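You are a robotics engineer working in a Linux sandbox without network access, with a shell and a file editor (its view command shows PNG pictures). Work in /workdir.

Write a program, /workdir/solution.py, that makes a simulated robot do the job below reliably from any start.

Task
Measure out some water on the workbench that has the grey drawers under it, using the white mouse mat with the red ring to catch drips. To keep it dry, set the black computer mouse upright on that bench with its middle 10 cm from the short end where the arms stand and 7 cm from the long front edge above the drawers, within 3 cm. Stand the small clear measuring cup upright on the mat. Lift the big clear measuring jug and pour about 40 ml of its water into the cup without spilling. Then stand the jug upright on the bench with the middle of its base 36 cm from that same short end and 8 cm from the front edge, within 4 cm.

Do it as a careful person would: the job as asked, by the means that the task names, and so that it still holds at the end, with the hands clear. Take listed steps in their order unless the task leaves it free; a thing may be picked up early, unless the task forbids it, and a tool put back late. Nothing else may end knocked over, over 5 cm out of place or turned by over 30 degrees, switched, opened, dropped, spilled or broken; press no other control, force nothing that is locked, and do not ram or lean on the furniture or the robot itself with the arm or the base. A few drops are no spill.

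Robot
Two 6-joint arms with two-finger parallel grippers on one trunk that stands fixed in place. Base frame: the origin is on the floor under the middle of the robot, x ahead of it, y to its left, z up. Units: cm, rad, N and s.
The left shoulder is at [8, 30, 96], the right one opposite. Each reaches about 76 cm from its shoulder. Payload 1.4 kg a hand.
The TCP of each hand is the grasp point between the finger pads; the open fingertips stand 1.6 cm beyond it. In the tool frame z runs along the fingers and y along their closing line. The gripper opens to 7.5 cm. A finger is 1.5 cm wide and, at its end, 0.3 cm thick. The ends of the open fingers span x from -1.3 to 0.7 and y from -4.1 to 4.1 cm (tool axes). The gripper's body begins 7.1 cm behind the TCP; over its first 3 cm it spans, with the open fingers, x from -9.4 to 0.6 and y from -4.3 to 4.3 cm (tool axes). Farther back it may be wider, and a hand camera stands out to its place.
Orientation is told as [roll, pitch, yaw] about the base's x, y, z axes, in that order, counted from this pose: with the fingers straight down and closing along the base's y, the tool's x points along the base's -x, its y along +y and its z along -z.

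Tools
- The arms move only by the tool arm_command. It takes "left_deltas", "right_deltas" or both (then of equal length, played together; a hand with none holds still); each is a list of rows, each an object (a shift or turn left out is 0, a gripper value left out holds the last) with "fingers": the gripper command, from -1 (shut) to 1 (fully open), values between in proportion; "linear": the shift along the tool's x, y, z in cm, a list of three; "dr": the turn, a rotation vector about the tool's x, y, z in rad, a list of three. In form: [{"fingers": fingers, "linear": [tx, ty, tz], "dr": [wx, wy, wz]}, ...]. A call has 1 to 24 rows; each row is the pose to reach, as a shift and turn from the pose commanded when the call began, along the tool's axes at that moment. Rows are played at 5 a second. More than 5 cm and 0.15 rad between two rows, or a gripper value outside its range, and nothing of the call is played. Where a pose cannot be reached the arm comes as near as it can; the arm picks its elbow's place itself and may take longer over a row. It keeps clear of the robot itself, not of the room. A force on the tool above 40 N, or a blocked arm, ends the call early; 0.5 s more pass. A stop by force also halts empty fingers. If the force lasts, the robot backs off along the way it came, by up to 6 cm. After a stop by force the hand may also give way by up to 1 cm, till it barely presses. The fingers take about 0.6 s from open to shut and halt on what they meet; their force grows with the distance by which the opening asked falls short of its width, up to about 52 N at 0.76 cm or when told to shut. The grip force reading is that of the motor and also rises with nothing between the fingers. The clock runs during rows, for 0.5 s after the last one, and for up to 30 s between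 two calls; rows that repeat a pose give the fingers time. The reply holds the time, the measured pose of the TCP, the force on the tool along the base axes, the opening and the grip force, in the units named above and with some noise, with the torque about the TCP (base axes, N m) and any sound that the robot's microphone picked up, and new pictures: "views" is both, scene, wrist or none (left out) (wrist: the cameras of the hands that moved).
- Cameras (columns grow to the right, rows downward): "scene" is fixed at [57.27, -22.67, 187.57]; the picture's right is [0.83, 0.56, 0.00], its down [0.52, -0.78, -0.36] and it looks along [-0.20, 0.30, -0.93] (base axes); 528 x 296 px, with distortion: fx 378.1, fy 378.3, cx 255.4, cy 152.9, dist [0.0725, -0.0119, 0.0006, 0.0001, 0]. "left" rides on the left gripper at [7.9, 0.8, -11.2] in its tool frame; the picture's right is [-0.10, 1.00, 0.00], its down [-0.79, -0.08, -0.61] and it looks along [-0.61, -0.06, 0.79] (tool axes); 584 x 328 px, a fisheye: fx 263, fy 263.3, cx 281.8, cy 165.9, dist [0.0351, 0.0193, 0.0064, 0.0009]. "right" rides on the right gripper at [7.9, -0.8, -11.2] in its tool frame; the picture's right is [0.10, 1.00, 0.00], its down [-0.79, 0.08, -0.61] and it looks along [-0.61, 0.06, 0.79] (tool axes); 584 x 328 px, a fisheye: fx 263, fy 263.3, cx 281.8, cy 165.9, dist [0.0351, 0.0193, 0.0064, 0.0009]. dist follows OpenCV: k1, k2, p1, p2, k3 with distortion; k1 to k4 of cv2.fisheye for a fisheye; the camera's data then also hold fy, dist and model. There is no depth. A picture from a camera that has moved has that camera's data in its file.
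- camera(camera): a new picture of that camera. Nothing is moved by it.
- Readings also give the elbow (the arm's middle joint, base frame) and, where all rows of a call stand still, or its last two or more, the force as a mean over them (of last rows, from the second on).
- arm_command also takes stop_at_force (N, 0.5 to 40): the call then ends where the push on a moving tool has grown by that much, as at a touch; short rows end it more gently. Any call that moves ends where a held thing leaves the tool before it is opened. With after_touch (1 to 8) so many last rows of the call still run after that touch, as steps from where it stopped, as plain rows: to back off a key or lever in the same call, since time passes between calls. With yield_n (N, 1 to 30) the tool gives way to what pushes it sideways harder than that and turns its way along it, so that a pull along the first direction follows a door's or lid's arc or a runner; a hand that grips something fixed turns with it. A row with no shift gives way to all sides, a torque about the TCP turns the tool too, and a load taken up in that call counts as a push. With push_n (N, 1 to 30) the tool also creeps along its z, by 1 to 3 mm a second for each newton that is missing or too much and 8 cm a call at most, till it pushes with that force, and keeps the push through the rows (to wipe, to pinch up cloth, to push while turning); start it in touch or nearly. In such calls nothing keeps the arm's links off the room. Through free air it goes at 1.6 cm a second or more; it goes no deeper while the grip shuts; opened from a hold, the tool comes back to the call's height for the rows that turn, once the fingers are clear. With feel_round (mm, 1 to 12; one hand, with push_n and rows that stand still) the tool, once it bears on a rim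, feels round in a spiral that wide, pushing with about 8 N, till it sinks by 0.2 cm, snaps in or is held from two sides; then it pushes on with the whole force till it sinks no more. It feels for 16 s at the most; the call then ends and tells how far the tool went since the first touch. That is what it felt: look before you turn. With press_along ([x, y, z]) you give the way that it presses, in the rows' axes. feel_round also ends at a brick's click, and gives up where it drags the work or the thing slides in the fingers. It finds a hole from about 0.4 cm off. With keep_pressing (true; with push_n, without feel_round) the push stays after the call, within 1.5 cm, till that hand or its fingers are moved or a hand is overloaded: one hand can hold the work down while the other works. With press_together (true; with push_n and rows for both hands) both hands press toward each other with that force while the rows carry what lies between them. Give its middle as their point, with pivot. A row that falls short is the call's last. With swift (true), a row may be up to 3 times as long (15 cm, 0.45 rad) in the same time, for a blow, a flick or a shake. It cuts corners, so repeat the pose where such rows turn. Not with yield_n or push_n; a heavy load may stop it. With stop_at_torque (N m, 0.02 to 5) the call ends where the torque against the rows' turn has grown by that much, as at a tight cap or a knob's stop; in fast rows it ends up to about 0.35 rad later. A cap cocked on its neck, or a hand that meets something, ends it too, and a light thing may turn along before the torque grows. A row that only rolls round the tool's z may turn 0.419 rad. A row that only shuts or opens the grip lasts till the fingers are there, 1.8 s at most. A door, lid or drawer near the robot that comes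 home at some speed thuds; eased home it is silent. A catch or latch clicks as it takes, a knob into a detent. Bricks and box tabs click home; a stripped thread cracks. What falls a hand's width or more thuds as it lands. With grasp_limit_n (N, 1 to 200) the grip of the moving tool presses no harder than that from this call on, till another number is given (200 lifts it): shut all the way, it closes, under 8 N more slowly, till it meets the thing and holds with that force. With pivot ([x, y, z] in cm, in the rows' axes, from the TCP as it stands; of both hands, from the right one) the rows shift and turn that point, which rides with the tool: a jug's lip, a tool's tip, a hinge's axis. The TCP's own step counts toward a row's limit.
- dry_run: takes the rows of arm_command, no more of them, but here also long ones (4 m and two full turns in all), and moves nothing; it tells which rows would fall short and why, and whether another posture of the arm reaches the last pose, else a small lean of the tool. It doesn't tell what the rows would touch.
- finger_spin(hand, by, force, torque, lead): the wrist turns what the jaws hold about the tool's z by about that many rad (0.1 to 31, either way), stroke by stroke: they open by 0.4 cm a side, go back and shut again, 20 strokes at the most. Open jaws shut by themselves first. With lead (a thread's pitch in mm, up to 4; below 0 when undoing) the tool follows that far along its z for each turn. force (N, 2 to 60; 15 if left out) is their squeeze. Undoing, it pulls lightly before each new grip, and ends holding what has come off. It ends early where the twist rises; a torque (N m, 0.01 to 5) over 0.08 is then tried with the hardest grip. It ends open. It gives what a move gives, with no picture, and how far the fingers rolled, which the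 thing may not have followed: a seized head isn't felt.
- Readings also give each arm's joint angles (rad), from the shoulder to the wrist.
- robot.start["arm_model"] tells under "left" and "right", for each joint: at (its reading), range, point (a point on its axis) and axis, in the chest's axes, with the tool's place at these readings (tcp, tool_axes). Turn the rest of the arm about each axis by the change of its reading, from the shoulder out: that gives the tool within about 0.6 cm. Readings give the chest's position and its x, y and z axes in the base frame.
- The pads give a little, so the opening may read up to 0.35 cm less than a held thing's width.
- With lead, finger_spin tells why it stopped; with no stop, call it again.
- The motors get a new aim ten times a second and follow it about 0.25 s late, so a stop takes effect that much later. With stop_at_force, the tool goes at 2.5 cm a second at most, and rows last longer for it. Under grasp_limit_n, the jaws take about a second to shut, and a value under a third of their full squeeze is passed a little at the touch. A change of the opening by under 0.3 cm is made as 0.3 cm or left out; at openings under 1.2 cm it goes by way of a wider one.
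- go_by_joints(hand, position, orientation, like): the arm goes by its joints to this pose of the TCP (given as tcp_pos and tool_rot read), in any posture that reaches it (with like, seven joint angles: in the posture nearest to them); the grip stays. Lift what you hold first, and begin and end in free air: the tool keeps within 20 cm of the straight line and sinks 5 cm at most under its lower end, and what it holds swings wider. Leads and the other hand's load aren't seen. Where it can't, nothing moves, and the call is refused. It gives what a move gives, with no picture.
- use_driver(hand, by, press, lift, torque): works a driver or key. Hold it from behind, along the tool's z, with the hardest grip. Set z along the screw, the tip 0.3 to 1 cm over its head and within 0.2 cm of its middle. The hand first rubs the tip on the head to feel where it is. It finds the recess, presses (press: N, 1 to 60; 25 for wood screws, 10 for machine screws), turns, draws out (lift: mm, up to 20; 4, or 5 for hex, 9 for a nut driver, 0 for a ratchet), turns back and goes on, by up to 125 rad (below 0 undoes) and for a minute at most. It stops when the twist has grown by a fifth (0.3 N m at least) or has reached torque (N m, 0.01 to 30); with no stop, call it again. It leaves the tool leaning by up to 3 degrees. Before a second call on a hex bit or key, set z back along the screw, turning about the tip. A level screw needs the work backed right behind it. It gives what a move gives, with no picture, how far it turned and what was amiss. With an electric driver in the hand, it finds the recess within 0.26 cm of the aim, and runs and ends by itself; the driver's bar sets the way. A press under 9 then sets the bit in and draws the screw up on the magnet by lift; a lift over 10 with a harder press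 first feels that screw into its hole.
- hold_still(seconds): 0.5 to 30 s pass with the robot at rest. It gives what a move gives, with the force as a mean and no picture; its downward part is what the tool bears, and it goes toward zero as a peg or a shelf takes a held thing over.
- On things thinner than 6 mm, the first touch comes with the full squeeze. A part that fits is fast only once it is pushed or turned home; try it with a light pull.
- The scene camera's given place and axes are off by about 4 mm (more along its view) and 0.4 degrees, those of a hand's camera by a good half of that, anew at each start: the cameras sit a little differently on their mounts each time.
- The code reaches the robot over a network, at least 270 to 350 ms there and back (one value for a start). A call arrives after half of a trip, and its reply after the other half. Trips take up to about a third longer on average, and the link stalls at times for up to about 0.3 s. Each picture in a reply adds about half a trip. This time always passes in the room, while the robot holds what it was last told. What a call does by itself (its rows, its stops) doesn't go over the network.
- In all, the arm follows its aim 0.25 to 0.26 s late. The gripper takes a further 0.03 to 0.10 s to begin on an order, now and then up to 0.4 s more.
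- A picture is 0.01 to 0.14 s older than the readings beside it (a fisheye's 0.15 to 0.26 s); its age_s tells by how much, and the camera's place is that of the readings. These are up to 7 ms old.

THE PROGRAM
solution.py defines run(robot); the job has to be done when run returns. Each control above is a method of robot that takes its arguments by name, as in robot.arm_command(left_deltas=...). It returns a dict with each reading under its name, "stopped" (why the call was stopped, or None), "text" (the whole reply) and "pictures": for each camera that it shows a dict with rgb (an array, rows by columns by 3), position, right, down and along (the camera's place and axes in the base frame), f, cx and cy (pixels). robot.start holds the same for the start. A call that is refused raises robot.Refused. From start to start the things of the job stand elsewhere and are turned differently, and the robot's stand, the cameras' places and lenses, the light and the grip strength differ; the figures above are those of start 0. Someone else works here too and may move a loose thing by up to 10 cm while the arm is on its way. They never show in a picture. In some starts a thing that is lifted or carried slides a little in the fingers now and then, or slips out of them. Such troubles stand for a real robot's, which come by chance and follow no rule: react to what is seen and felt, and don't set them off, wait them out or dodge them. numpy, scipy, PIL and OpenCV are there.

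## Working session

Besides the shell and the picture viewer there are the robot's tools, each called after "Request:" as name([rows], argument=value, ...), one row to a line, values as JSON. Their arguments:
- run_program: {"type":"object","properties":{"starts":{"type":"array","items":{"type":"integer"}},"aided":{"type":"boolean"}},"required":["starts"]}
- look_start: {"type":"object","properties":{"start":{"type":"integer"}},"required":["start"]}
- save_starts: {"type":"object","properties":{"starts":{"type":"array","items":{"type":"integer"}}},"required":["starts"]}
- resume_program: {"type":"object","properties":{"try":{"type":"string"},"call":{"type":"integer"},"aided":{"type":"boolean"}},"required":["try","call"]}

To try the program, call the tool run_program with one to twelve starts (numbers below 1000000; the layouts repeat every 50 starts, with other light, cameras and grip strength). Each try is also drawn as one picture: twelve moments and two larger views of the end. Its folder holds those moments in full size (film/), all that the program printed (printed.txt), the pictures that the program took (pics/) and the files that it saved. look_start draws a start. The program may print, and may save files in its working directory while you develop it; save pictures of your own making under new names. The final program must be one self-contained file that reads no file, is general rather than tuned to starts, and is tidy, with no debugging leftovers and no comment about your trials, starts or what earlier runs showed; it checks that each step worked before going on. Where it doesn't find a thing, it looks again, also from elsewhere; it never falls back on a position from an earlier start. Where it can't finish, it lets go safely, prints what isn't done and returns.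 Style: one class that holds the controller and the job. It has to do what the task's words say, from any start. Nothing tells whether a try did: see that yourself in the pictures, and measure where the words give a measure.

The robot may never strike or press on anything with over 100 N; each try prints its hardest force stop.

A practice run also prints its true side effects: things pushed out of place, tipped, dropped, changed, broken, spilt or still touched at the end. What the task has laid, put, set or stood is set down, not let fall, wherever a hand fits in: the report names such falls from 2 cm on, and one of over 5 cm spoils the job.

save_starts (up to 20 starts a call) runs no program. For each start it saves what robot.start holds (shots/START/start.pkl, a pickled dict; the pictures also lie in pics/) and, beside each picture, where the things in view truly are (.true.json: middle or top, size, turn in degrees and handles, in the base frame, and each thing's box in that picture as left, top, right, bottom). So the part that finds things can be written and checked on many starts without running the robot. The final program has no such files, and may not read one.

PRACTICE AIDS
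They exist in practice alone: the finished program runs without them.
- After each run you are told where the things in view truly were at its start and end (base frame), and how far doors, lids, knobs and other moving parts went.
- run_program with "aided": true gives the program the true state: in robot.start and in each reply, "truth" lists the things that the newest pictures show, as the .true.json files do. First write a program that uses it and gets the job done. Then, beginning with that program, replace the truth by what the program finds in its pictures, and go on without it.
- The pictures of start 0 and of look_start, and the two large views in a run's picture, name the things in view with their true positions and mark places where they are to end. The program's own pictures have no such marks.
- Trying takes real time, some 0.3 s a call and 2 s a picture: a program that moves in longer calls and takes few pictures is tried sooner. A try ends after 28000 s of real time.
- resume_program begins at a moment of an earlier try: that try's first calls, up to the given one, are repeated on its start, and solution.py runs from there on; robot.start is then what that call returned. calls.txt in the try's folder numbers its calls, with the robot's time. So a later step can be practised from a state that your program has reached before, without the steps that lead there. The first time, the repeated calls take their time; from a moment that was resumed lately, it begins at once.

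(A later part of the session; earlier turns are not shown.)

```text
    [('mouse', [49.6, -2.2, 94.2], -117.0), ('g cup', [43.4, -25.0, 94.5], 171.0), ('e pad', [54.2, -5.3, 92.1], -115.0), ('g jug', [56.2, 18.1, 99.2], -135.0)]
j1 left t 19.7 pos [ 39.01  18.03 109.93] err [ 0.38 -0.33 -0.03] rerr [-0.4 -0.4 -0.6] F [2.3, -2.6, 2.2] T [-0.05, -0.05, -0.01] gap 7.51 0.0
    [('mouse', [49.6, -2.2, 94.2], -117.0), ('g cup', [43.4, -25.0, 94.5], 171.0), ('e pad', [54.2, -5.3, 92.1], -115.0), ('g jug', [56.2, 18.1, 99.2], -135.0)]
j2 left t 21.9 pos [ 41.8   25.41 110.38] err [-0.27  0.05  0.  ] rerr [-0.  -0.   0.2] F [-1.6, -0.9, 0.2] T [-0.02, 0.08, 0.05] gap 7.51 0.0
    [('mouse', [49.6, -2.2, 94.2], -117.0), ('g cup', [43.4, -25.0, 94.5], 171.0), ('e pad', [54.2, -5.3, 92.1], -115.0), ('g jug', [56.2, 18.1, 99.2], -135.0)]
j3 left t 23.9 pos [ 45.69  29.33 110.02] err [-0.19 -0.08 -0.03] rerr [ 0.1  0.  -0.1] F [0.3, -0.2, -0.7] T [0.01, -0.01, -0.02] gap 7.51 0.0
    [('mouse', [49.6, -2.2, 94.2], -117.0), ('g cup', [43.4, -25.0, 94.5], 171.0), ('e pad', [54.2, -5.3, 92.1], -115.0), ('g jug', [56.2, 18.1, 99.2], -135.0)]
j4 left t 26.3 pos [ 51.92  34.58 104.81] err [-0.31  0.2   0.76] rerr [ 0.3 -0.8 -0.3] F [-1.1, 1.1, 1.3] T [-0.02, 0.05, -0.05] gap 0.0 41.4
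    [('mouse', [49.6, -2.2, 94.2], -117.0), ('g cup', [43.4, -25.0, 94.5], 171.0), ('e pad', [54.2, -5.3, 92.1], -115.0), ('g jug', [56.2, 18.1, 99.2], -135.0)]
prej left t 29.4 pos [ 45.79  17.53 101.74] err [ 0.14  0.18 -0.26] rerr [0.3 0.5 0.2] F [-0.4, -0.4, -1.4] T [0.06, -0.08, 0.02] gap 3.91 0.0
    {'name': 'measuring jug', 'centre': [56.2, 18.1, 99.2], 'size': [17.3, 12.0, 14.5], 'yaw': -135.0, 'tilt': 0, 'foot_top_z': [92.0, 106.5], 'handles': [[50.6, 12.4, 100.0]]}

start 5: the program ran to its end; ended at 30 s after 14 calls; force stops 0; side effects: none; picture: runs/010_start5/film.png
truly, at the start (base frame, cm): computer mouse middle [49.6, 4.9, 94.2], turned -117.0 degrees; workbench right end top [36.1, 4.9, 92.0], turned -135.0 degrees; measuring cup middle [37.8, -9.1, 94.5], turned 164.0 degrees; mouse pad middle [54.2, 1.8, 92.1], turned -115.0 degrees; measuring jug middle [58.0, 27.4, 99.2], turned -129.0 degrees; workbench middle [113.1, 50.6, 46.0], turned -135.0 degrees; degreaser can middle [60.1, -26.5, 101.4], turned -75.0 degrees; workshop sign middle [63.8, -15.3, 104.4], turned -132.0 degrees
truly, at the end (base frame, cm): computer mouse middle [49.6, 4.9, 94.2], turned -117.0 degrees; workbench right end top [36.1, 4.9, 92.0], turned -135.0 degrees; measuring cup middle [37.8, -9.1, 94.5], turned 164.0 degrees; mouse pad middle [54.2, 1.8, 92.1], turned -115.0 degrees; measuring jug middle [58.0, 27.4, 99.2], turned -129.0 degrees; workbench middle [113.1, 50.6, 46.0], turned -135.0 degrees; degreaser can middle [60.1, -26.5, 101.4], turned -75.0 degrees; workshop sign middle [63.8, -15.3, 104.4], turned -132.0 degrees
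truly, parts that move: gear shifter turns from 0 (shut) to 60 (open) degrees: 0 at the start, 0 to 0 on the way, 0 at the end; rear brake lever turns from 0 (shut) to 13 (open) degrees: -0 at the start, -0 to -0 on the way, -0 at the end; vice handle turns from 0 (shut) to 6300 (open) degrees: 3960 at the start, 3960 to 3960 on the way, 3960 at the end; top chest drawer slides from 0 (shut) to 380 (open) mm: 0 at the start, 0 to 0 on the way, 0 at the end
1 -0.16] rerr [-0.4  0.5 -0.3] F [1.8, 2.0, 0.3] T [-0.06, 0.07, -0.05] gap 7.5 0.1
    [('mouse', [49.6, 4.9, 94.2], -117.0), ('g cup', [37.8, -9.1, 94.5], 164.0), ('e pad', [54.2, 1.8, 92.1], -115.0), ('g jug', [58.0, 27.4, 99.2], -129.0)]
up right t 12.0 pos [ 30.05 -29.91 103.75] err [ 0.05  0.09 -0.25] rerr [-0.1  0.2 -0.1] F [-1.6, 0.8, -4.4] T [-0.08, -0.09, -0.05] gap 7.5 0.0
m1 left t 14.3 pos [ 35.83  13.7  105.2 ] err [-0.12  0.22  0.01] rerr [ 0.3 -0.1  0.5] F [-1.0, 1.5, -0.4] T [0.03, 0.01, -0.01] gap 7.5 0.1
    [('mouse', [49.6, 4.9, 94.2], -117.0), ('g cup', [37.8, -9.1, 94.5], 164.0), ('e pad', [54.2, 1.8, 92.1], -115.0), ('g jug', [58.0, 27.4, 99.2], -129.0)]
m2 left t 16.5 pos [ 47.15   5.42 100.44] err [-0.21  0.28  0.08] rerr [ 0.1  0.3 -0.1] F [-4.3, 3.7, -1.6] T [-0.02, 0.04, -0.03] gap 7.5 0.1
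    [('mouse', [49.6, 4.9, 94.2], -117.0), ('g cup', [37.8, -9.1, 94.5], 164.0), ('e pad', [54.2, 1.8, 92.1], -115.0), ('g jug', [58.0, 27.4, 99.2], -129.0)]
j1 left t 19.4 pos [ 40.4   27.7  109.89] err [ 0.09 -0.07 -0.07] rerr [0.3 0.  0.1] F [2.5, 0.1, 2.4] T [0.0, -0.03, 0.04] gap 7.5 0.0
    [('mouse', [49.6, 4.9, 94.2], -117.0), ('g cup', [37.8, -9.1, 94.5], 164.0), ('e pad', [54.2, 1.8, 92.1], -115.0), ('g jug', [58.0, 27.4, 99.2], -129.0)]
j2 left t 21.6 pos [ 43.62  34.73 110.33] err [-0.13 -0.04 -0.05] rerr [ 0.  -0.1  0.3] F [-1.6, -2.0, -2.5] T [-0.01, -0.04, 0.05] gap 7.5 0.0
    [('mouse', [49.6, 4.9, 94.2], -117.0), ('g cup', [37.8, -9.1, 94.5], 164.0), ('e pad', [54.2, 1.8, 92.1], -115.0), ('g jug', [58.0, 27.4, 99.2], -129.0)]
j3 left t 23.6 pos [ 47.32  38.72 110.15] err [-0.24 -0.09  0.1 ] rerr [ 0.4 -0.1  0.4] F [-3.9, -3.9, -3.5] T [0.05, -0.03, 0.08] gap 7.5 0.1
    [('mouse', [49.6, 4.9, 94.2], -117.0), ('g cup', [37.8, -9.1, 94.5], 164.0), ('e pad', [54.2, 1.8, 92.1], -115.0), ('g jug', [58.0, 27.4, 99.2], -129.0)]
j4 left t 26.1 pos [ 53.78  43.91 104.63] err [-0.14  0.13  0.58] rerr [ 0.2 -0.6 -0.4] F [0.6, 0.6, 1.1] T [-0.02, 0.05, -0.01] gap 0.0 42.7
    [('mouse', [49.6, 4.9, 94.2], -117.0), ('g cup', [37.8, -9.1, 94.5], 164.0), ('e pad', [54.2, 1.8, 92.1], -115.0), ('g jug', [58.0, 27.4, 99.2], -129.0)]
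prej left t 29.0 pos [ 47.66  25.71 101.75] err [ 0.2   0.2  -0.25] rerr [0.1 0.3 0.5] F [2.2, 0.9, 0.9] T [0.03, 0.02, 0.06] gap 3.9 0.0
    {'name': 'measuring jug', 'centre': [58.0, 27.4, 99.2], 'size': [17.3, 12.0, 14.5], 'yaw': -129.0, 'tilt': 0, 'foot_top_z': [92.0, 106.5], 'handles': [[52.9, 21.1, 100.0]]}

start 6: the program ran to its end; ended at 30 s after 14 calls; force stops 0; side effects: none; picture: runs/010_start6/film.png
truly, at the start (base frame, cm): computer mouse middle [49.6, 4.9, 94.2], turned -117.0 degrees; workbench right end top [36.1, 4.9, 92.0], turned -135.0 degrees; measuring cup middle [43.0, -15.3, 94.5], turned 68.0 degrees; mouse pad middle [54.2, 1.8, 92.1], turned -115.0 degrees; measuring jug middle [60.2, 30.4, 99.2], turned 43.0 degrees; workbench middle [113.1, 50.6, 46.0], turned -135.0 degrees; workshop sign middle [63.8, -15.3, 104.4], turned -132.0 degrees; vice handle middle [-4.0, -50.6, 96.1], turned to 3960.0 degrees (shut 0.0, open 6300.0)
truly, at the end (base frame, cm): computer mouse middle [49.6, 4.9, 94.2], turned -117.0 degrees; workbench right end top [36.1, 4.9, 92.0], turned -135.0 degrees; measuring cup middle [43.0, -15.3, 94.5], turned 68.0 degrees; mouse pad middle [54.2, 1.8, 92.1], turned -115.0 degrees; measuring jug middle [60.2, 30.4, 99.2], turned 43.0 degrees; workbench middle [113.1, 50.6, 46.0], turned -135.0 degrees; degreaser can middle [60.1, -26.5, 101.4], turned -75.0 degrees; workshop sign middle [63.8, -15.3, 104.4], turned -132.0 degrees
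truly, parts that move: vice handle turns from 0 (shut) to 6300 (open) degrees: 3960 at the start, 3960 to 3960 on the way, 3960 at the end; gear shifter turns from 0 (shut) to 60 (open) degrees: 0 at the start, 0 to 0 on the way, 0 at the end; rear brake lever turns from 0 (shut) to 13 (open) degrees: -0 at the start, -0 to -0 on the way, -0 at the end; top chest drawer slides from 0 (shut) to 380 (open) mm: 0 at the start, 0 to 0 on the way, 0 at the end
00.61] err [-0.09  0.02  0.57] rerr [-0.2 -0.5 -0.4] F [-0.6, 0.9, 1.1] T [-0.01, 0.02, -0.02] gap 7.5 0.1
    [('mouse', [49.6, 4.9, 94.2], -117.0), ('g cup', [43.0, -15.3, 94.5], 68.0), ('e pad', [54.2, 1.8, 92.1], -115.0), ('g jug', [60.2, 30.4, 99.2], 43.0)]
up right t 12.2 pos [ 30.26 -29.74 104.15] err [0.26 0.26 0.15] rerr [ 0.  -0.3  0.7] F [2.6, -0.2, -0.1] T [0.02, -0.07, 0.04] gap 7.5 0.0
m1 left t 14.4 pos [ 35.61  13.6  105.2 ] err [-0.34  0.12  0.01] rerr [0.2 0.5 0.3] F [-2.6, 2.2, -3.1] T [0.02, 0.04, 0.05] gap 7.5 0.1
    [('mouse', [49.6, 4.9, 94.2], -117.0), ('g cup', [43.0, -15.3, 94.5], 68.0), ('e pad', [54.2, 1.8, 92.1], -115.0), ('g jug', [60.2, 30.4, 99.2], 43.0)]
m2 left t 16.7 pos [ 46.97   5.21 100.54] err [-0.39  0.07  0.18] rerr [-0.  -0.3 -0.3] F [-0.8, 0.3, 0.2] T [0.0, 0.1, -0.06] gap 7.5 0.1
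    [('mouse', [49.6, 4.9, 94.2], -117.0), ('g cup', [43.0, -15.3, 94.5], 68.0), ('e pad', [54.2, 1.8, 92.1], -115.0), ('g jug', [60.2, 30.4, 99.2], 43.0)]
j1 left t 19.6 pos [ 40.77  28.4  109.51] err [ 0.3  -0.18 -0.45] rerr [-0.   0.5  0.1] F [0.5, -0.7, -1.0] T [-0.03, -0.03, 0.03] gap 7.5 0.1
    [('mouse', [49.6, 4.9, 94.2], -117.0), ('g cup', [43.0, -15.3, 94.5], 68.0), ('e pad', [54.2, 1.8, 92.1], -115.0), ('g jug', [60.2, 30.4, 99.2], 43.0)]
j2 left t 21.7 pos [ 43.72  35.5  110.46] err [-0.19 -0.08  0.08] rerr [-0.  -0.3  0.2] F [-1.2, -0.1, -0.6] T [0.02, -0.01, 0.07] gap 7.5 0.0
    [('mouse', [49.6, 4.9, 94.2], -117.0), ('g cup', [43.0, -15.3, 94.5], 68.0), ('e pad', [54.2, 1.8, 92.1], -115.0), ('g jug', [60.2, 30.4, 99.2], 43.0)]
j3 left t 23.7 pos [ 47.52  39.5  110.22] err [-0.2  -0.13  0.17] rerr [0.2 0.4 0.2] F [-4.0, -3.3, -4.1] T [0.0, 0.03, 0.03] gap 7.5 0.0
    [('mouse', [49.6, 4.9, 94.2], -117.0), ('g cup', [43.0, -15.3, 94.5], 68.0), ('e pad', [54.2, 1.8, 92.1], -115.0), ('g jug', [60.2, 30.4, 99.2], 43.0)]
j4 left t 26.1 pos [ 53.9   44.49 104.4 ] err [-0.18 -0.1   0.35] rerr [-0.1 -0.3 -0.3] F [1.7, 1.4, 0.8] T [-0.01, 0.03, -0.04] gap 0.0 34.0
    [('mouse', [49.6, 4.9, 94.2], -117.0), ('g cup', [43.0, -15.3, 94.5], 68.0), ('e pad', [54.2, 1.8, 92.1], -115.0), ('g jug', [60.2, 30.4, 99.2], 43.0)]
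prej left t 29.3 pos [ 61.05  40.99 102.24] err [-0.18 -0.03  0.24] rerr [0.3 0.1 0.4] F [-5.4, -4.4, -2.2] T [-0.01, 0.04, 0.06] gap 3.89 0.0
    {'name': 'measuring jug', 'centre': [60.2, 30.4, 99.2], 'size': [17.3, 12.0, 14.5], 'yaw': 43.0, 'tilt': 0, 'foot_top_z': [92.0, 106.5], 'handles': [[66.0, 35.9, 100.0]]}

start 7: the program ran to its end; ended at 30 s after 14 calls; force stops 0; side effects: none; picture: runs/010_start7/film.png
truly, at the start (base frame, cm): computer mouse middle [49.6, 4.9, 94.2], turned -117.0 degrees; workbench right end top [36.1, 4.9, 92.0], turned -135.0 degrees; measuring cup middle [42.1, -16.7, 94.5], turned 77.0 degrees; mouse pad middle [54.2, 1.8, 92.1], turned -115.0 degrees; measuring jug middle [56.2, 25.1, 99.2], turned -135.0 degrees; workbench middle [113.1, 50.6, 46.0], turned -135.0 degrees; workshop sign middle [63.8, -15.3, 104.4], turned -132.0 degrees
truly, at the end (base frame, cm): computer mouse middle [49.6, 4.9, 94.2], turned -117.0 degrees; workbench right end top [36.1, 4.9, 92.0], turned -135.0 degrees; measuring cup middle [42.1, -16.7, 94.5], turned 77.0 degrees; mouse pad middle [54.2, 1.8, 92.1], turned -115.0 degrees; measuring jug middle [56.2, 25.1, 99.2], turned -135.0 degrees; workbench middle [113.1, 50.6, 46.0], turned -135.0 degrees; degreaser can middle [60.1, -26.5, 101.4], turned -75.0 degrees; workshop sign middle [63.8, -15.3, 104.4], turned -132.0 degrees; vice handle middle [-4.0, -50.6, 96.1], turned to 3960.0 degrees (shut 0.0, open 6300.0)
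truly, parts that move: gear shifter turns from 0 (shut) to 60 (open) degrees: 0 at the start, 0 to 0 on the way, 0 at the end; rear brake lever turns from 0 (shut) to 13 (open) degrees: -0 at the start, -0 to -0 on the way, -0 at the end; vice handle turns from 0 (shut) to 6300 (open) degrees: 3960 at the start, 3960 to 3960 on the way, 3960 at the end; top chest drawer slides from 0 (shut) to 380 (open) mm: 0 at the start, 0 to 0 on the way, 0 at the end
  0.28] rerr [ 0.  -0.3 -0.2] F [-0.5, 0.0, 1.8] T [-0.04, 0.02, -0.05] gap 7.51 0.0
    [('mouse', [49.6, 4.9, 94.2], -117.0), ('g cup', [42.1, -16.7, 94.5], 77.0), ('e pad', [54.2, 1.8, 92.1], -115.0), ('g jug', [56.2, 25.1, 99.2], -135.0)]
up right t 11.9 pos [ 30.07 -29.79 103.78] err [ 0.07  0.21 -0.22] rerr [0.2 0.  0.6] F [-0.1, 0.8, -2.2] T [-0.02, -0.06, 0.04] gap 7.51 0.1
m1 left t 14.1 pos [ 35.66  13.74 105.15] err [-0.29  0.26 -0.04] rerr [0.3 0.5 0.6] F [-2.8, 1.8, -2.5] T [0.02, 0.02, 0.03] gap 7.51 0.0
    [('mouse', [49.6, 4.9, 94.2], -117.0), ('g cup', [42.1, -16.7, 94.5], 77.0), ('e pad', [54.2, 1.8, 92.1], -115.0), ('g jug', [56.2, 25.1, 99.2], -135.0)]
m2 left t 16.3 pos [ 46.95   5.36 100.29] err [-0.41  0.22 -0.07] rerr [ 0.3  0.4 -0.4] F [-5.5, 4.1, -2.4] T [0.05, 0.05, -0.08] gap 7.51 0.1
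    [('mouse', [49.6, 4.9, 94.2], -117.0), ('g cup', [42.1, -16.7, 94.5], 77.0), ('e pad', [54.2, 1.8, 92.1], -115.0), ('g jug', [56.2, 25.1, 99.2], -135.0)]
j1 left t 19.1 pos [ 38.91  25.15 110.1 ] err [ 0.28 -0.21  0.14] rerr [-0.2 -0.6  0.1] F [1.6, -1.3, 2.3] T [-0.04, -0.09, 0.06] gap 7.51 0.1
    [('mouse', [49.6, 4.9, 94.2], -117.0), ('g cup', [42.1, -16.7, 94.5], 77.0), ('e pad', [54.2, 1.8, 92.1], -115.0), ('g jug', [56.2, 25.1, 99.2], -135.0)]
j2 left t 21.3 pos [ 42.    32.41 110.25] err [-0.07  0.05 -0.13] rerr [ 0.1 -0.1  0.5] F [-2.2, -1.4, -3.2] T [0.03, -0.04, 0.04] gap 7.51 0.0
    [('mouse', [49.6, 4.9, 94.2], -117.0), ('g cup', [42.1, -16.7, 94.5], 77.0), ('e pad', [54.2, 1.8, 92.1], -115.0), ('g jug', [56.2, 25.1, 99.2], -135.0)]
j3 left t 23.3 pos [ 45.72  36.32 109.94] err [-0.16 -0.09 -0.11] rerr [0.2 0.  0.4] F [-2.5, -4.0, -3.6] T [0.06, 0.03, 0.01] gap 7.51 0.0
    [('mouse', [49.6, 4.9, 94.2], -117.0), ('g cup', [42.1, -16.7, 94.5], 77.0), ('e pad', [54.2, 1.8, 92.1], -115.0), ('g jug', [56.2, 25.1, 99.2], -135.0)]
j4 left t 25.7 pos [ 52.17  41.45 104.6 ] err [-0.06  0.07  0.55] rerr [ 0.  -0.7 -0.2] F [0.5, 0.9, 2.1] T [0.01, 0.0, -0.04] gap 0.0 40.2
    [('mouse', [49.6, 4.9, 94.2], -117.0), ('g cup', [42.1, -16.7, 94.5], 77.0), ('e pad', [54.2, 1.8, 92.1], -115.0), ('g jug', [56.2, 25.1, 99.2], -135.0)]
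prej left t 28.9 pos [ 45.69  24.65 101.85] err [ 0.04  0.3  -0.15] rerr [0.1 0.2 0.3] F [0.8, 1.0, -1.0] T [0.03, -0.03, 0.04] gap 3.89 0.1
    {'name': 'measuring jug', 'centre': [56.2, 25.1, 99.2], 'size': [17.3, 12.0, 14.5], 'yaw': -135.0, 'tilt': 0, 'foot_top_z': [92.0, 106.5], 'handles': [[50.6, 19.4, 100.0]]}

start 12: the program ran to its end; ended at 31 s after 14 calls; force stops 0; side effects: none; picture: runs/010_start12/film.png
truly, at the start (base frame, cm): computer mouse middle [49.6, 4.9, 94.2], turned -117.0 degrees; workbench right end top [36.1, 4.9, 92.0], turned -135.0 degrees; measuring cup middle [45.5, -16.3, 94.5], turned 5.0 degrees; mouse pad middle [54.2, 1.8, 92.1], turned -115.0 degrees; measuring jug middle [61.6, 31.0, 99.2], turned 43.0 degrees; workbench middle [113.1, 50.6, 46.0], turned -135.0 degrees; degreaser can middle [60.1, -26.5, 101.4], turned -75.0 degrees; top chest drawer middle [75.7, 22.4, 73.7], slid to 0.0 (shut 0.0, open 38.0); workshop sign middle [63.8, -15.3, 104.4], turned -132.0 degrees; second chest drawer middle [75.7, 22.4, 67.6], slid to 0.0 (shut 0.0, open 38.0)
truly, at the end (base frame, cm): computer mouse middle [49.6, 4.9, 94.2], turned -117.0 degrees; workbench right end top [36.1, 4.9, 92.0], turned -135.0 degrees; measuring cup middle [45.5, -16.3, 94.5], turned 5.0 degrees; mouse pad middle [54.2, 1.8, 92.1], turned -115.0 degrees; measuring jug middle [61.6, 31.0, 99.2], turned 43.0 degrees; workbench middle [113.1, 50.6, 46.0], turned -135.0 degrees; degreaser can middle [60.1, -26.5, 101.4], turned -75.0 degrees; workshop sign middle [63.8, -15.3, 104.4], turned -132.0 degrees
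truly, parts that move: top chest drawer slides from 0 (shut) to 380 (open) mm: 0 at the start, 0 to 0 on the way, 0 at the end; second chest drawer slides from 0 (shut) to 380 (open) mm: 0 at the start, 0 to 0 on the way, 0 at the end; gear shifter turns from 0 (shut) to 60 (open) degrees: 0 at the start, 0 to 0 on the way, 0 at the end; rear brake lever turns from 0 (shut) to 13 (open) degrees: -0 at the start, -0 to -0 on the way, -0 at the end; vice handle turns from 0 (shut) to 6300 (open) degrees: 3960 at the start, 3960 to 3960 on the way, 3960 at the end
9] err [-0.08  0.02  0.45] rerr [ 0.1 -0.2 -0.2] F [-0.5, 0.5, 1.2] T [0.0, 0.1, -0.03] gap 7.5 0.1
    [('mouse', [49.6, 4.9, 94.2], -117.0), ('g cup', [45.5, -16.3, 94.5], 5.0), ('e pad', [54.2, 1.8, 92.1], -115.0), ('g jug', [61.6, 31.0, 99.2], 43.0)]
up right t 12.6 pos [ 30.27 -29.88 103.94] err [ 0.27  0.12 -0.06] rerr [ 0.  -0.4  0.3] F [2.8, 0.8, 2.7] T [0.01, -0.08, -0.03] gap 7.5 0.0
m1 left t 14.9 pos [ 35.96  13.72 105.26] err [0.01 0.24 0.07] rerr [ 0.2 -0.1  0.4] F [-0.7, 1.8, -1.3] T [-0.04, 0.03, -0.03] gap 7.5 0.0
    [('mouse', [49.6, 4.9, 94.2], -117.0), ('g cup', [45.5, -16.3, 94.5], 5.0), ('e pad', [54.2, 1.8, 92.1], -115.0), ('g jug', [61.6, 31.0, 99.2], 43.0)]
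m2 left t 17.1 pos [ 47.23   5.41 100.59] err [-0.13  0.27  0.23] rerr [ 0.   0.2 -0.3] F [-2.6, 2.2, -0.6] T [0.02, 0.06, -0.02] gap 7.5 0.0
    [('mouse', [49.6, 4.9, 94.2], -117.0), ('g cup', [45.5, -16.3, 94.5], 5.0), ('e pad', [54.2, 1.8, 92.1], -115.0), ('g jug', [61.6, 31.0, 99.2], 43.0)]
j1 left t 20.0 pos [ 42.17  29.05 109.84] err [ 0.3  -0.13 -0.12] rerr [ 0.2 -0.2  0.2] F [0.9, -0.8, -0.6] T [-0.03, -0.08, 0.05] gap 7.5 0.1
    [('mouse', [49.6, 4.9, 94.2], -117.0), ('g cup', [45.5, -16.3, 94.5], 5.0), ('e pad', [54.2, 1.8, 92.1], -115.0), ('g jug', [61.6, 31.0, 99.2], 43.0)]
j2 left t 22.3 pos [ 45.18  36.3  110.43] err [-0.13  0.12  0.05] rerr [ 0.2 -0.7  0.3] F [-2.8, -2.2, -3.6] T [0.01, -0.07, 0.02] gap 7.5 0.1
    [('mouse', [49.6, 4.9, 94.2], -117.0), ('g cup', [45.5, -16.3, 94.5], 5.0), ('e pad', [54.2, 1.8, 92.1], -115.0), ('g jug', [61.6, 31.0, 99.2], 43.0)]
j3 left t 24.5 pos [ 49.04  40.14 110.23] err [-0.08 -0.09  0.18] rerr [ 0.7 -0.3 -0.1] F [-4.3, -4.2, -3.1] T [0.06, -0.03, 0.06] gap 7.5 0.0
    [('mouse', [49.6, 4.9, 94.2], -117.0), ('g cup', [45.5, -16.3, 94.5], 5.0), ('e pad', [54.2, 1.8, 92.1], -115.0), ('g jug', [61.6, 31.0, 99.2], 43.0)]
j4 left t 26.9 pos [ 55.44  45.32 104.33] err [-0.04  0.13  0.28] rerr [ 0.1 -0.6 -0.2] F [1.1, 1.4, 1.4] T [-0.02, 0.06, -0.02] gap 0.0 45.3
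    [('mouse', [49.6, 4.9, 94.2], -117.0), ('g cup', [45.5, -16.3, 94.5], 5.0), ('e pad', [54.2, 1.8, 92.1], -115.0), ('g jug', [61.6, 31.0, 99.2], 43.0)]
prej left t 30.2 pos [ 62.73  41.43 102.52] err [ 0.   -0.09  0.52] rerr [ 0.6 -0.2  0.5] F [-5.9, -4.3, -2.0] T [0.05, 0.01, 0.02] gap 3.89 0.0
    {'name': 'measuring jug', 'centre': [61.6, 31.0, 99.2], 'size': [17.3, 12.0, 14.5], 'yaw': 43.0, 'tilt': 0, 'foot_top_z': [92.0, 106.5], 'handles': [[67.5, 36.4, 100.0]]}

start 13: the program ran to its end; ended at 31 s after 14 calls; force stops 0; side effects: none; picture: runs/010_start13/film.png
truly, at the start (base frame, cm): computer mouse middle [49.6, 4.9, 94.2], turned -117.0 degrees; workbench right end top [36.1, 4.9, 92.0], turned -135.0 degrees; measuring cup middle [38.7, -13.2, 94.5], turned 15.0 degrees; mouse pad middle [54.2, 1.8, 92.1], turned -115.0 degrees; measuring jug middle [61.2, 28.8, 99.2], turned -134.0 degrees; workbench middle [113.1, 50.6, 46.0], turned -135.0 degrees; degreaser can middle [60.1, -26.5, 101.4], turned -75.0 degrees; workshop sign middle [63.8, -15.3, 104.4], turned -132.0 degrees; top chest drawer middle [75.7, 22.4, 73.7], slid to 0.0 (shut 0.0, open 38.0); vice handle middle [-4.0, -50.6, 96.1], turned to 3960.0 degrees (shut 0.0, open 6300.0); second chest drawer middle [75.7, 22.4, 67.6], slid to 0.0 (shut 0.0, open 38.0)
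truly, at the end (base frame, cm): computer mouse middle [49.6, 4.9, 94.2], turned -117.0 degrees; workbench right end top [36.1, 4.9, 92.0], turned -135.0 degrees; measuring cup middle [38.7, -13.2, 94.5], turned 15.0 degrees; mouse pad middle [54.2, 1.8, 92.1], turned -115.0 degrees; measuring jug middle [61.2, 28.8, 99.2], turned -134.0 degrees; workbench middle [113.1, 50.6, 46.0], turned -135.0 degrees; degreaser can middle [60.1, -26.5, 101.4], turned -75.0 degrees; workshop sign middle [63.8, -15.3, 104.4], turned -132.0 degrees; vice handle middle [-4.0, -50.6, 96.1], turned to 3960.0 degrees (shut 0.0, open 6300.0)
truly, parts that move: top chest drawer slides from 0 (shut) to 380 (open) mm: 0 at the start, 0 to 0 on the way, 0 at the end; vice handle turns from 0 (shut) to 6300 (open) degrees: 3960 at the start, 3960 to 3960 on the way, 3960 at the end; second chest drawer slides from 0 (shut) to 380 (open) mm: 0 at the start, 0 to 0 on the way, 0 at the end; gear shifter turns from 0 (shut) to 60 (open) degrees: 0 at the start, 0 to 0 on the way, 0 at the end; rear brake lever turns from 0 (shut) to 13 (open) degrees: -0 at the start, -0 to -0 on the way, -0 at the end
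   0.13  0.35] rerr [ 0.1 -0.4 -0.2] F [1.4, 0.5, 0.8] T [-0.03, 0.03, -0.04] gap 7.49 0.0
    [('mouse', [49.6, 4.9, 94.2], -117.0), ('g cup', [38.7, -13.2, 94.5], 15.0), ('e pad', [54.2, 1.8, 92.1], -115.0), ('g jug', [61.2, 28.8, 99.2], -134.0)]
up right t 12.5 pos [ 30.1  -29.9  103.61] err [ 0.1   0.1  -0.39] rerr [0.1 0.2 0.3] F [-0.4, 1.8, -3.3] T [-0.05, -0.08, 0.07] gap 7.49 0.0
m1 left t 14.8 pos [ 35.77  13.7  105.01] err [-0.18  0.22 -0.18] rerr [0.4 0.4 0.4] F [-1.5, 2.2, -2.5] T [0.06, 0.03, 0.02] gap 7.49 0.1
    [('mouse', [49.6, 4.9, 94.2], -117.0), ('g cup', [38.7, -13.2, 94.5], 15.0), ('e pad', [54.2, 1.8, 92.1], -115.0), ('g jug', [61.2, 28.8, 99.2], -134.0)]
m2 left t 17.0 pos [ 47.02   5.35 100.46] err [-0.34  0.21  0.1 ] rerr [-0.1  0.6 -0.2] F [-2.8, 3.5, -2.1] T [0.02, 0.05, -0.06] gap 7.49 0.0
    [('mouse', [49.6, 4.9, 94.2], -117.0), ('g cup', [38.7, -13.2, 94.5], 15.0), ('e pad', [54.2, 1.8, 92.1], -115.0), ('g jug', [61.2, 28.8, 99.2], -134.0)]
j1 left t 19.9 pos [ 43.8   29.04 109.26] err [ 0.19 -0.04 -0.7 ] rerr [0.3 0.7 0.4] F [-0.3, -0.4, -2.2] T [0.02, -0.08, 0.05] gap 7.49 0.0
    [('mouse', [49.6, 4.9, 94.2], -117.0), ('g cup', [38.7, -13.2, 94.5], 15.0), ('e pad', [54.2, 1.8, 92.1], -115.0), ('g jug', [61.2, 28.8, 99.2], -134.0)]
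j2 left t 22.1 pos [ 47.02  36.03 110.41] err [-0.03 -0.05  0.03] rerr [ 0.1 -0.1  0.6] F [-3.0, -2.2, -3.6] T [0.06, 0.0, 0.04] gap 7.49 0.0
    [('mouse', [49.6, 4.9, 94.2], -117.0), ('g cup', [38.7, -13.2, 94.5], 15.0), ('e pad', [54.2, 1.8, 92.1], -115.0), ('g jug', [61.2, 28.8, 99.2], -134.0)]
j3 left t 24.2 pos [ 50.71  40.03 110.06] err [-0.15 -0.1   0.01] rerr [0.1 0.1 0.4] F [-3.5, -3.2, -2.6] T [0.03, 0.03, 0.03] gap 7.49 0.0
    [('mouse', [49.6, 4.9, 94.2], -117.0), ('g cup', [38.7, -13.2, 94.5], 15.0), ('e pad', [54.2, 1.8, 92.1], -115.0), ('g jug', [61.2, 28.8, 99.2], -134.0)]
j4 left t 26.7 pos [ 57.06  45.12 104.47] err [-0.16  0.02  0.42] rerr [ 0.  -0.5 -0.1] F [0.9, 0.7, 1.9] T [-0.01, 0.0, -0.03] gap 0.0 45.3
    [('mouse', [49.6, 4.9, 94.2], -117.0), ('g cup', [38.7, -13.2, 94.5], 15.0), ('e pad', [54.2, 1.8, 92.1], -115.0), ('g jug', [61.2, 28.8, 99.2], -134.0)]
prej left t 29.7 pos [ 50.61  28.02 101.61] err [ 0.05  0.16 -0.39] rerr [0.2 0.4 0.6] F [3.3, 2.6, 0.5] T [0.0, 0.04, 0.03] gap 3.89 0.0
    {'name': 'measuring jug', 'centre': [61.2, 28.8, 99.2], 'size': [17.3, 12.0, 14.5], 'yaw': -134.0, 'tilt': 0, 'foot_top_z': [92.0, 106.5], 'handles': [[55.6, 23.0, 100.0]]}

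start 17: the program ran to its end; ended at 30 s after 14 calls; force stops 0; side effects: none; picture: runs/010_start17/film.png
truly, at the start (base frame, cm): computer mouse middle [49.6, 4.9, 94.2], turned -117.0 degrees; workbench right end top [36.1, 4.9, 92.0], turned -135.0 degrees; measuring cup middle [37.8, -10.7, 94.5], turned -15.0 degrees; mouse pad middle [54.2, 1.8, 92.1], turned -115.0 degrees; measuring jug middle [55.2, 25.5, 99.2], turned 44.0 degrees; workbench middle [113.1, 50.6, 46.0], turned -135.0 degrees; degreaser can middle [60.1, -26.5, 101.4], turned -75.0 degrees; workshop sign middle [63.8, -15.3, 104.4], turned -132.0 degrees; vice handle middle [-4.0, -50.6, 96.1], turned to 3960.0 degrees (shut 0.0, open 6300.0)
truly, at the end (base frame, cm): computer mouse middle [49.6, 4.9, 94.2], turned -117.0 degrees; workbench right end top [36.1, 4.9, 92.0], turned -135.0 degrees; measuring cup middle [37.8, -10.7, 94.5], turned -15.0 degrees; mouse pad middle [54.2, 1.8, 92.1], turned -115.0 degrees; measuring jug middle [55.2, 25.5, 99.2], turned 44.0 degrees; workbench middle [113.1, 50.6, 46.0], turned -135.0 degrees; degreaser can middle [60.1, -26.5, 101.4], turned -75.0 degrees; workshop sign middle [63.8, -15.3, 104.4], turned -132.0 degrees; top chest drawer middle [75.7, 22.4, 73.7], slid to 0.0 (shut 0.0, open 38.0); vice handle middle [-4.0, -50.6, 96.1], turned to 3960.0 degrees (shut 0.0, open 6300.0); second chest drawer middle [75.7, 22.4, 67.6], slid to 0.0 (shut 0.0, open 38.0)
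truly, parts that move: vice handle turns from 0 (shut) to 6300 (open) degrees: 3960 at the start, 3960 to 3960 on the way, 3960 at the end; gear shifter turns from 0 (shut) to 60 (open) degrees: 0 at the start, 0 to 0 on the way, 0 at the end; rear brake lever turns from 0 (shut) to 13 (open) degrees: -0 at the start, -0 to -0 on the way, -0 at the end; top chest drawer slides from 0 (shut) to 380 (open) mm: 0 at the start, 0 to 0 on the way, 0 at the end; second chest drawer slides from 0 (shut) to 380 (open) mm: 0 at the start, 0 to 0 on the way, 0 at the end
-0.07 -0.04  0.1 ] rerr [-0.2  0.2 -0.1] F [1.0, 1.4, 1.4] T [-0.02, 0.06, -0.01] gap 7.5 0.2
    [('mouse', [49.6, 4.9, 94.2], -117.0), ('g cup', [37.8, -10.7, 94.5], -15.0), ('e pad', [54.2, 1.8, 92.1], -115.0), ('g jug', [55.2, 25.5, 99.2], 44.0)]
up right t 12.2 pos [ 30.11 -29.7  103.7 ] err [ 0.11  0.3  -0.3 ] rerr [0.2 0.4 0.4] F [-1.6, 2.5, -2.9] T [-0.02, -0.06, -0.05] gap 7.5 0.0
m1 left t 14.5 pos [ 35.8   13.68 105.1 ] err [-0.15  0.2  -0.09] rerr [0.3 0.5 0.6] F [-1.8, 1.2, -1.2] T [0.03, 0.04, 0.01] gap 7.5 0.0
    [('mouse', [49.6, 4.9, 94.2], -117.0), ('g cup', [37.8, -10.7, 94.5], -15.0), ('e pad', [54.2, 1.8, 92.1], -115.0), ('g jug', [55.2, 25.5, 99.2], 44.0)]
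m2 left t 16.7 pos [ 46.93   5.27 100.48] err [-0.43  0.13  0.12] rerr [ 0.1  0.5 -0.2] F [-4.0, 3.3, -2.1] T [0.01, 0.07, -0.05] gap 7.5 0.1
    [('mouse', [49.6, 4.9, 94.2], -117.0), ('g cup', [37.8, -10.7, 94.5], -15.0), ('e pad', [54.2, 1.8, 92.1], -115.0), ('g jug', [55.2, 25.5, 99.2], 44.0)]
j1 left t 19.6 pos [ 35.69  23.64 110.02] err [ 0.2  -0.02  0.06] rerr [-0.3 -0.6 -0.1] F [1.4, -1.0, 1.8] T [-0.01, -0.06, 0.0] gap 7.5 0.1
    [('mouse', [49.6, 4.9, 94.2], -117.0), ('g cup', [37.8, -10.7, 94.5], -15.0), ('e pad', [54.2, 1.8, 92.1], -115.0), ('g jug', [55.2, 25.5, 99.2], 44.0)]
j2 left t 21.8 pos [ 38.91  30.68 110.31] err [-0.02  0.02 -0.07] rerr [ 0.1 -0.1  0.3] F [-1.8, -1.4, -2.9] T [0.03, -0.04, 0.04] gap 7.5 0.0
    [('mouse', [49.6, 4.9, 94.2], -117.0), ('g cup', [37.8, -10.7, 94.5], -15.0), ('e pad', [54.2, 1.8, 92.1], -115.0), ('g jug', [55.2, 25.5, 99.2], 44.0)]
j3 left t 23.9 pos [ 42.67  34.61 110.  ] err [-0.07 -0.1  -0.05] rerr [0.5 0.  0.4] F [-1.7, -3.7, -2.5] T [0.08, -0.01, 0.07] gap 7.5 0.0
    [('mouse', [49.6, 4.9, 94.2], -117.0), ('g cup', [37.8, -10.7, 94.5], -15.0), ('e pad', [54.2, 1.8, 92.1], -115.0), ('g jug', [55.2, 25.5, 99.2], 44.0)]
j4 left t 26.3 pos [ 48.86  39.66 104.57] err [-0.23 -0.01  0.52] rerr [ 0.2 -0.7 -0.1] F [0.3, 1.2, 2.2] T [-0.03, 0.04, -0.05] gap 0.0 36.2
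    [('mouse', [49.6, 4.9, 94.2], -117.0), ('g cup', [37.8, -10.7, 94.5], -15.0), ('e pad', [54.2, 1.8, 92.1], -115.0), ('g jug', [55.2, 25.5, 99.2], 44.0)]
prej left t 29.5 pos [ 55.85  36.08 101.95] err [-0.29 -0.06 -0.05] rerr [-0.2  0.6  0.4] F [-3.5, -2.0, -0.4] T [0.0, 0.07, 0.07] gap 3.91 0.0
    {'name': 'measuring jug', 'centre': [55.2, 25.5, 99.2], 'size': [17.3, 12.0, 14.5], 'yaw': 44.0, 'tilt': 0, 'foot_top_z': [92.0, 106.5], 'handles': [[61.0, 31.1, 100.0]]}

start 22: the program ran to its end; ended at 32 s after 14 calls; force stops 0; side effects: none; picture: runs/010_start22/film.png
truly, at the start (base frame, cm): computer mouse middle [49.6, -2.2, 94.2], turned -117.0 degrees; workbench right end top [36.1, -2.1, 92.0], turned -135.0 degrees; measuring cup middle [38.0, -18.5, 94.5], turned -81.0 degrees; mouse pad middle [54.2, -5.3, 92.1], turned -115.0 degrees; measuring jug middle [64.0, 26.0, 99.2], turned 37.0 degrees; workbench middle [113.1, 43.5, 46.0], turned -135.0 degrees; degreaser can middle [60.1, -33.5, 101.4], turned -75.0 degrees; workshop sign middle [63.8, -22.3, 104.4], turned -132.0 degrees; rear brake lever middle [39.5, 64.0, 112.8], turned to -0.0 degrees (shut 0.0, open 13.0); top chest drawer middle [75.7, 15.3, 73.7], slid to 0.0 (shut 0.0, open 38.0); gear shifter middle [37.9, 63.3, 116.2], turned to 0.0 degrees (shut 0.0, open 60.0); second chest drawer middle [75.7, 15.4, 67.6], slid to 0.0 (shut 0.0, open 38.0); vice handle middle [-4.0, -57.7, 96.1], turned to 3960.0 degrees (shut 0.0, open 6300.0)
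truly, at the end (base frame, cm): computer mouse middle [49.6, -2.2, 94.2], turned -117.0 degrees; workbench right end top [36.1, -2.1, 92.0], turned -135.0 degrees; measuring cup middle [38.0, -18.5, 94.5], turned -81.0 degrees; mouse pad middle [54.2, -5.3, 92.1], turned -115.0 degrees; measuring jug middle [64.0, 26.0, 99.2], turned 37.0 degrees; workbench middle [113.1, 43.5, 46.0], turned -135.0 degrees; degreaser can middle [60.1, -33.5, 101.4], turned -75.0 degrees; workshop sign middle [63.8, -22.3, 104.4], turned -132.0 degrees; top chest drawer middle [75.7, 15.3, 73.7], slid to 0.0 (shut 0.0, open 38.0); rear brake lever middle [39.5, 64.0, 112.8], turned to -0.0 degrees (shut 0.0, open 13.0); gear shifter middle [37.9, 63.3, 116.2], turned to 0.0 degrees (shut 0.0, open 60.0); second chest drawer middle [75.7, 15.4, 67.6], slid to 0.0 (shut 0.0, open 38.0); frame polish can middle [71.9, -20.2, 101.4], turned -75.0 degrees; vice handle middle [-4.0, -57.7, 96.1], turned to 3960.0 degrees (shut 0.0, open 6300.0)
truly, parts that move: rear brake lever turns from 0 (shut) to 13 (open) degrees: -0 at the start, -0 to -0 on the way, -0 at the end; top chest drawer slides from 0 (shut) to 380 (open) mm: 0 at the start, 0 to 0 on the way, 0 at the end; gear shifter turns from 0 (shut) to 60 (open) degrees: 0 at the start, 0 to 0 on the way, 0 at the end; second chest drawer slides from 0 (shut) to 380 (open) mm: 0 at the start, 0 to 0 on the way, 0 at the end; vice handle turns from 0 (shut) to 6300 (open) degrees: 3960 at the start, 3960 to 3960 on the way, 3960 at the end
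-0.2 -0.1 -0.3] F [-1.1, 0.8, 1.0] T [-0.02, 0.03, -0.05] gap 7.49 0.1
    [('mouse', [49.6, -2.2, 94.2], -117.0), ('g cup', [38.0, -18.5, 94.5], -81.0), ('e pad', [54.2, -5.3, 92.1], -115.0), ('g jug', [64.0, 26.0, 99.2], 37.0)]
up right t 12.7 pos [ 30.01 -29.86 103.57] err [ 0.01  0.14 -0.43] rerr [-0.1  0.5  0.6] F [-0.8, 2.1, -3.9] T [0.01, -0.02, 0.0] gap 7.49 0.1
m1 left t 15.5 pos [ 35.93   6.6  105.16] err [-0.02  0.22 -0.03] rerr [0.1 0.  0.4] F [-3.1, 3.1, -3.5] T [0.03, -0.02, 0.02] gap 7.49 0.1
    [('mouse', [49.6, -2.2, 94.2], -117.0), ('g cup', [38.0, -18.5, 94.5], -81.0), ('e pad', [54.2, -5.3, 92.1], -115.0), ('g jug', [64.0, 26.0, 99.2], 37.0)]
m2 left t 17.8 pos [ 47.19  -1.81 100.56] err [-0.17  0.15  0.2 ] rerr [-0.2  0.3 -0. ] F [-3.0, 2.8, -1.5] T [-0.01, 0.05, -0.04] gap 7.49 0.1
    [('mouse', [49.6, -2.2, 94.2], -117.0), ('g cup', [38.0, -18.5, 94.5], -81.0), ('e pad', [54.2, -5.3, 92.1], -115.0), ('g jug', [64.0, 26.0, 99.2], 37.0)]
j1 left t 20.9 pos [ 44.21  24.13 109.85] err [ 0.04 -0.17 -0.11] rerr [ 0.2 -0.6  0.5] F [2.9, -1.9, 1.9] T [0.01, -0.05, 0.05] gap 7.49 0.0
    [('mouse', [49.6, -2.2, 94.2], -117.0), ('g cup', [38.0, -18.5, 94.5], -81.0), ('e pad', [54.2, -5.3, 92.1], -115.0), ('g jug', [64.0, 26.0, 99.2], 37.0)]
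j2 left t 23.2 pos [ 47.43  31.3  110.29] err [-0.18  0.   -0.09] rerr [ 0.1 -0.2  0.4] F [-1.7, -1.1, -1.3] T [0.02, 0.01, 0.05] gap 7.49 0.1
    [('mouse', [49.6, -2.2, 94.2], -117.0), ('g cup', [38.0, -18.5, 94.5], -81.0), ('e pad', [54.2, -5.3, 92.1], -115.0), ('g jug', [64.0, 26.0, 99.2], 37.0)]
j3 left t 25.3 pos [ 51.37  35.27 110.33] err [-0.05 -0.08  0.28] rerr [ 0.3 -0.3  0.1] F [-3.1, -3.3, -2.4] T [0.01, 0.02, 0.03] gap 7.49 0.0
    [('mouse', [49.6, -2.2, 94.2], -117.0), ('g cup', [38.0, -18.5, 94.5], -81.0), ('e pad', [54.2, -5.3, 92.1], -115.0), ('g jug', [64.0, 26.0, 99.2], 37.0)]
j4 left t 27.8 pos [ 57.5   40.36 104.84] err [-0.28  0.05  0.79] rerr [ 0.1 -0.7 -0.1] F [-2.8, 0.7, -0.1] T [-0.01, 0.04, -0.06] gap 0.0 37.9
    [('mouse', [49.6, -2.2, 94.2], -117.0), ('g cup', [38.0, -18.5, 94.5], -81.0), ('e pad', [54.2, -5.3, 92.1], -115.0), ('g jug', [64.0, 26.0, 99.2], 37.0)]
prej left t 31.4 pos [ 66.2   36.42 102.36] err [ 0.01 -0.07  0.36] rerr [ 0.3 -0.4  0.4] F [2.8, 1.0, 2.0] T [-0.01, 0.06, 0.02] gap 3.9 0.1
    {'name': 'measuring jug', 'centre': [64.0, 26.0, 99.2], 'size': [17.3, 12.0, 14.5], 'yaw': 37.0, 'tilt': 0, 'foot_top_z': [92.0, 106.5], 'handles': [[70.4, 30.9, 100.0]]}

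start 27: the program ran to its end; ended at 30 s after 14 calls; force stops 0; side effects: none; picture: runs/010_start27/film.png
truly, at the start (base frame, cm): computer mouse middle [49.6, 4.9, 94.2], turned -117.0 degrees; workbench right end top [36.1, 4.9, 92.0], turned -135.0 degrees; measuring cup middle [46.2, -17.5, 94.5], turned 172.0 degrees; mouse pad middle [54.2, 1.8, 92.1], turned -115.0 degrees; measuring jug middle [56.2, 26.2, 99.2], turned 36.0 degrees; workbench middle [113.1, 50.6, 46.0], turned -135.0 degrees; degreaser can middle [60.1, -26.5, 101.4], turned -75.0 degrees; workshop sign middle [63.8, -15.3, 104.4], turned -132.0 degrees; vice handle middle [-4.0, -50.6, 96.1], turned to 3960.0 degrees (shut 0.0, open 6300.0)
truly, at the end (base frame, cm): computer mouse middle [49.6, 4.9, 94.2], turned -117.0 degrees; workbench right end top [36.1, 4.9, 92.0], turned -135.0 degrees; measuring cup middle [46.2, -17.5, 94.5], turned 172.0 degrees; mouse pad middle [54.2, 1.8, 92.1], turned -115.0 degrees; measuring jug middle [56.2, 26.2, 99.2], turned 36.0 degrees; workbench middle [113.1, 50.6, 46.0], turned -135.0 degrees; degreaser can middle [60.1, -26.5, 101.4], turned -75.0 degrees; top chest drawer middle [75.7, 22.4, 73.7], slid to 0.0 (shut 0.0, open 38.0); workshop sign middle [63.8, -15.3, 104.4], turned -132.0 degrees; vice handle middle [-4.0, -50.6, 96.1], turned to 3960.0 degrees (shut 0.0, open 6300.0); rear brake lever middle [39.5, 71.0, 112.8], turned to -0.0 degrees (shut 0.0, open 13.0); gear shifter middle [37.9, 70.4, 116.2], turned to 0.0 degrees (shut 0.0, open 60.0)
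truly, parts that move: vice handle turns from 0 (shut) to 6300 (open) degrees: 3960 at the start, 3960 to 3960 on the way, 3960 at the end; gear shifter turns from 0 (shut) to 60 (open) degrees: 0 at the start, 0 to 0 on the way, 0 at the end; rear brake lever turns from 0 (shut) to 13 (open) degrees: -0 at the start, -0 to -0 on the way, -0 at the end; top chest drawer slides from 0 (shut) to 380 (open) mm: 0 at the start, 0 to 0 on the way, 0 at the end
  0.15  0.49] rerr [ 0.  -0.3 -0.1] F [-0.3, 0.3, 1.1] T [-0.02, 0.02, -0.03] gap 7.49 0.1
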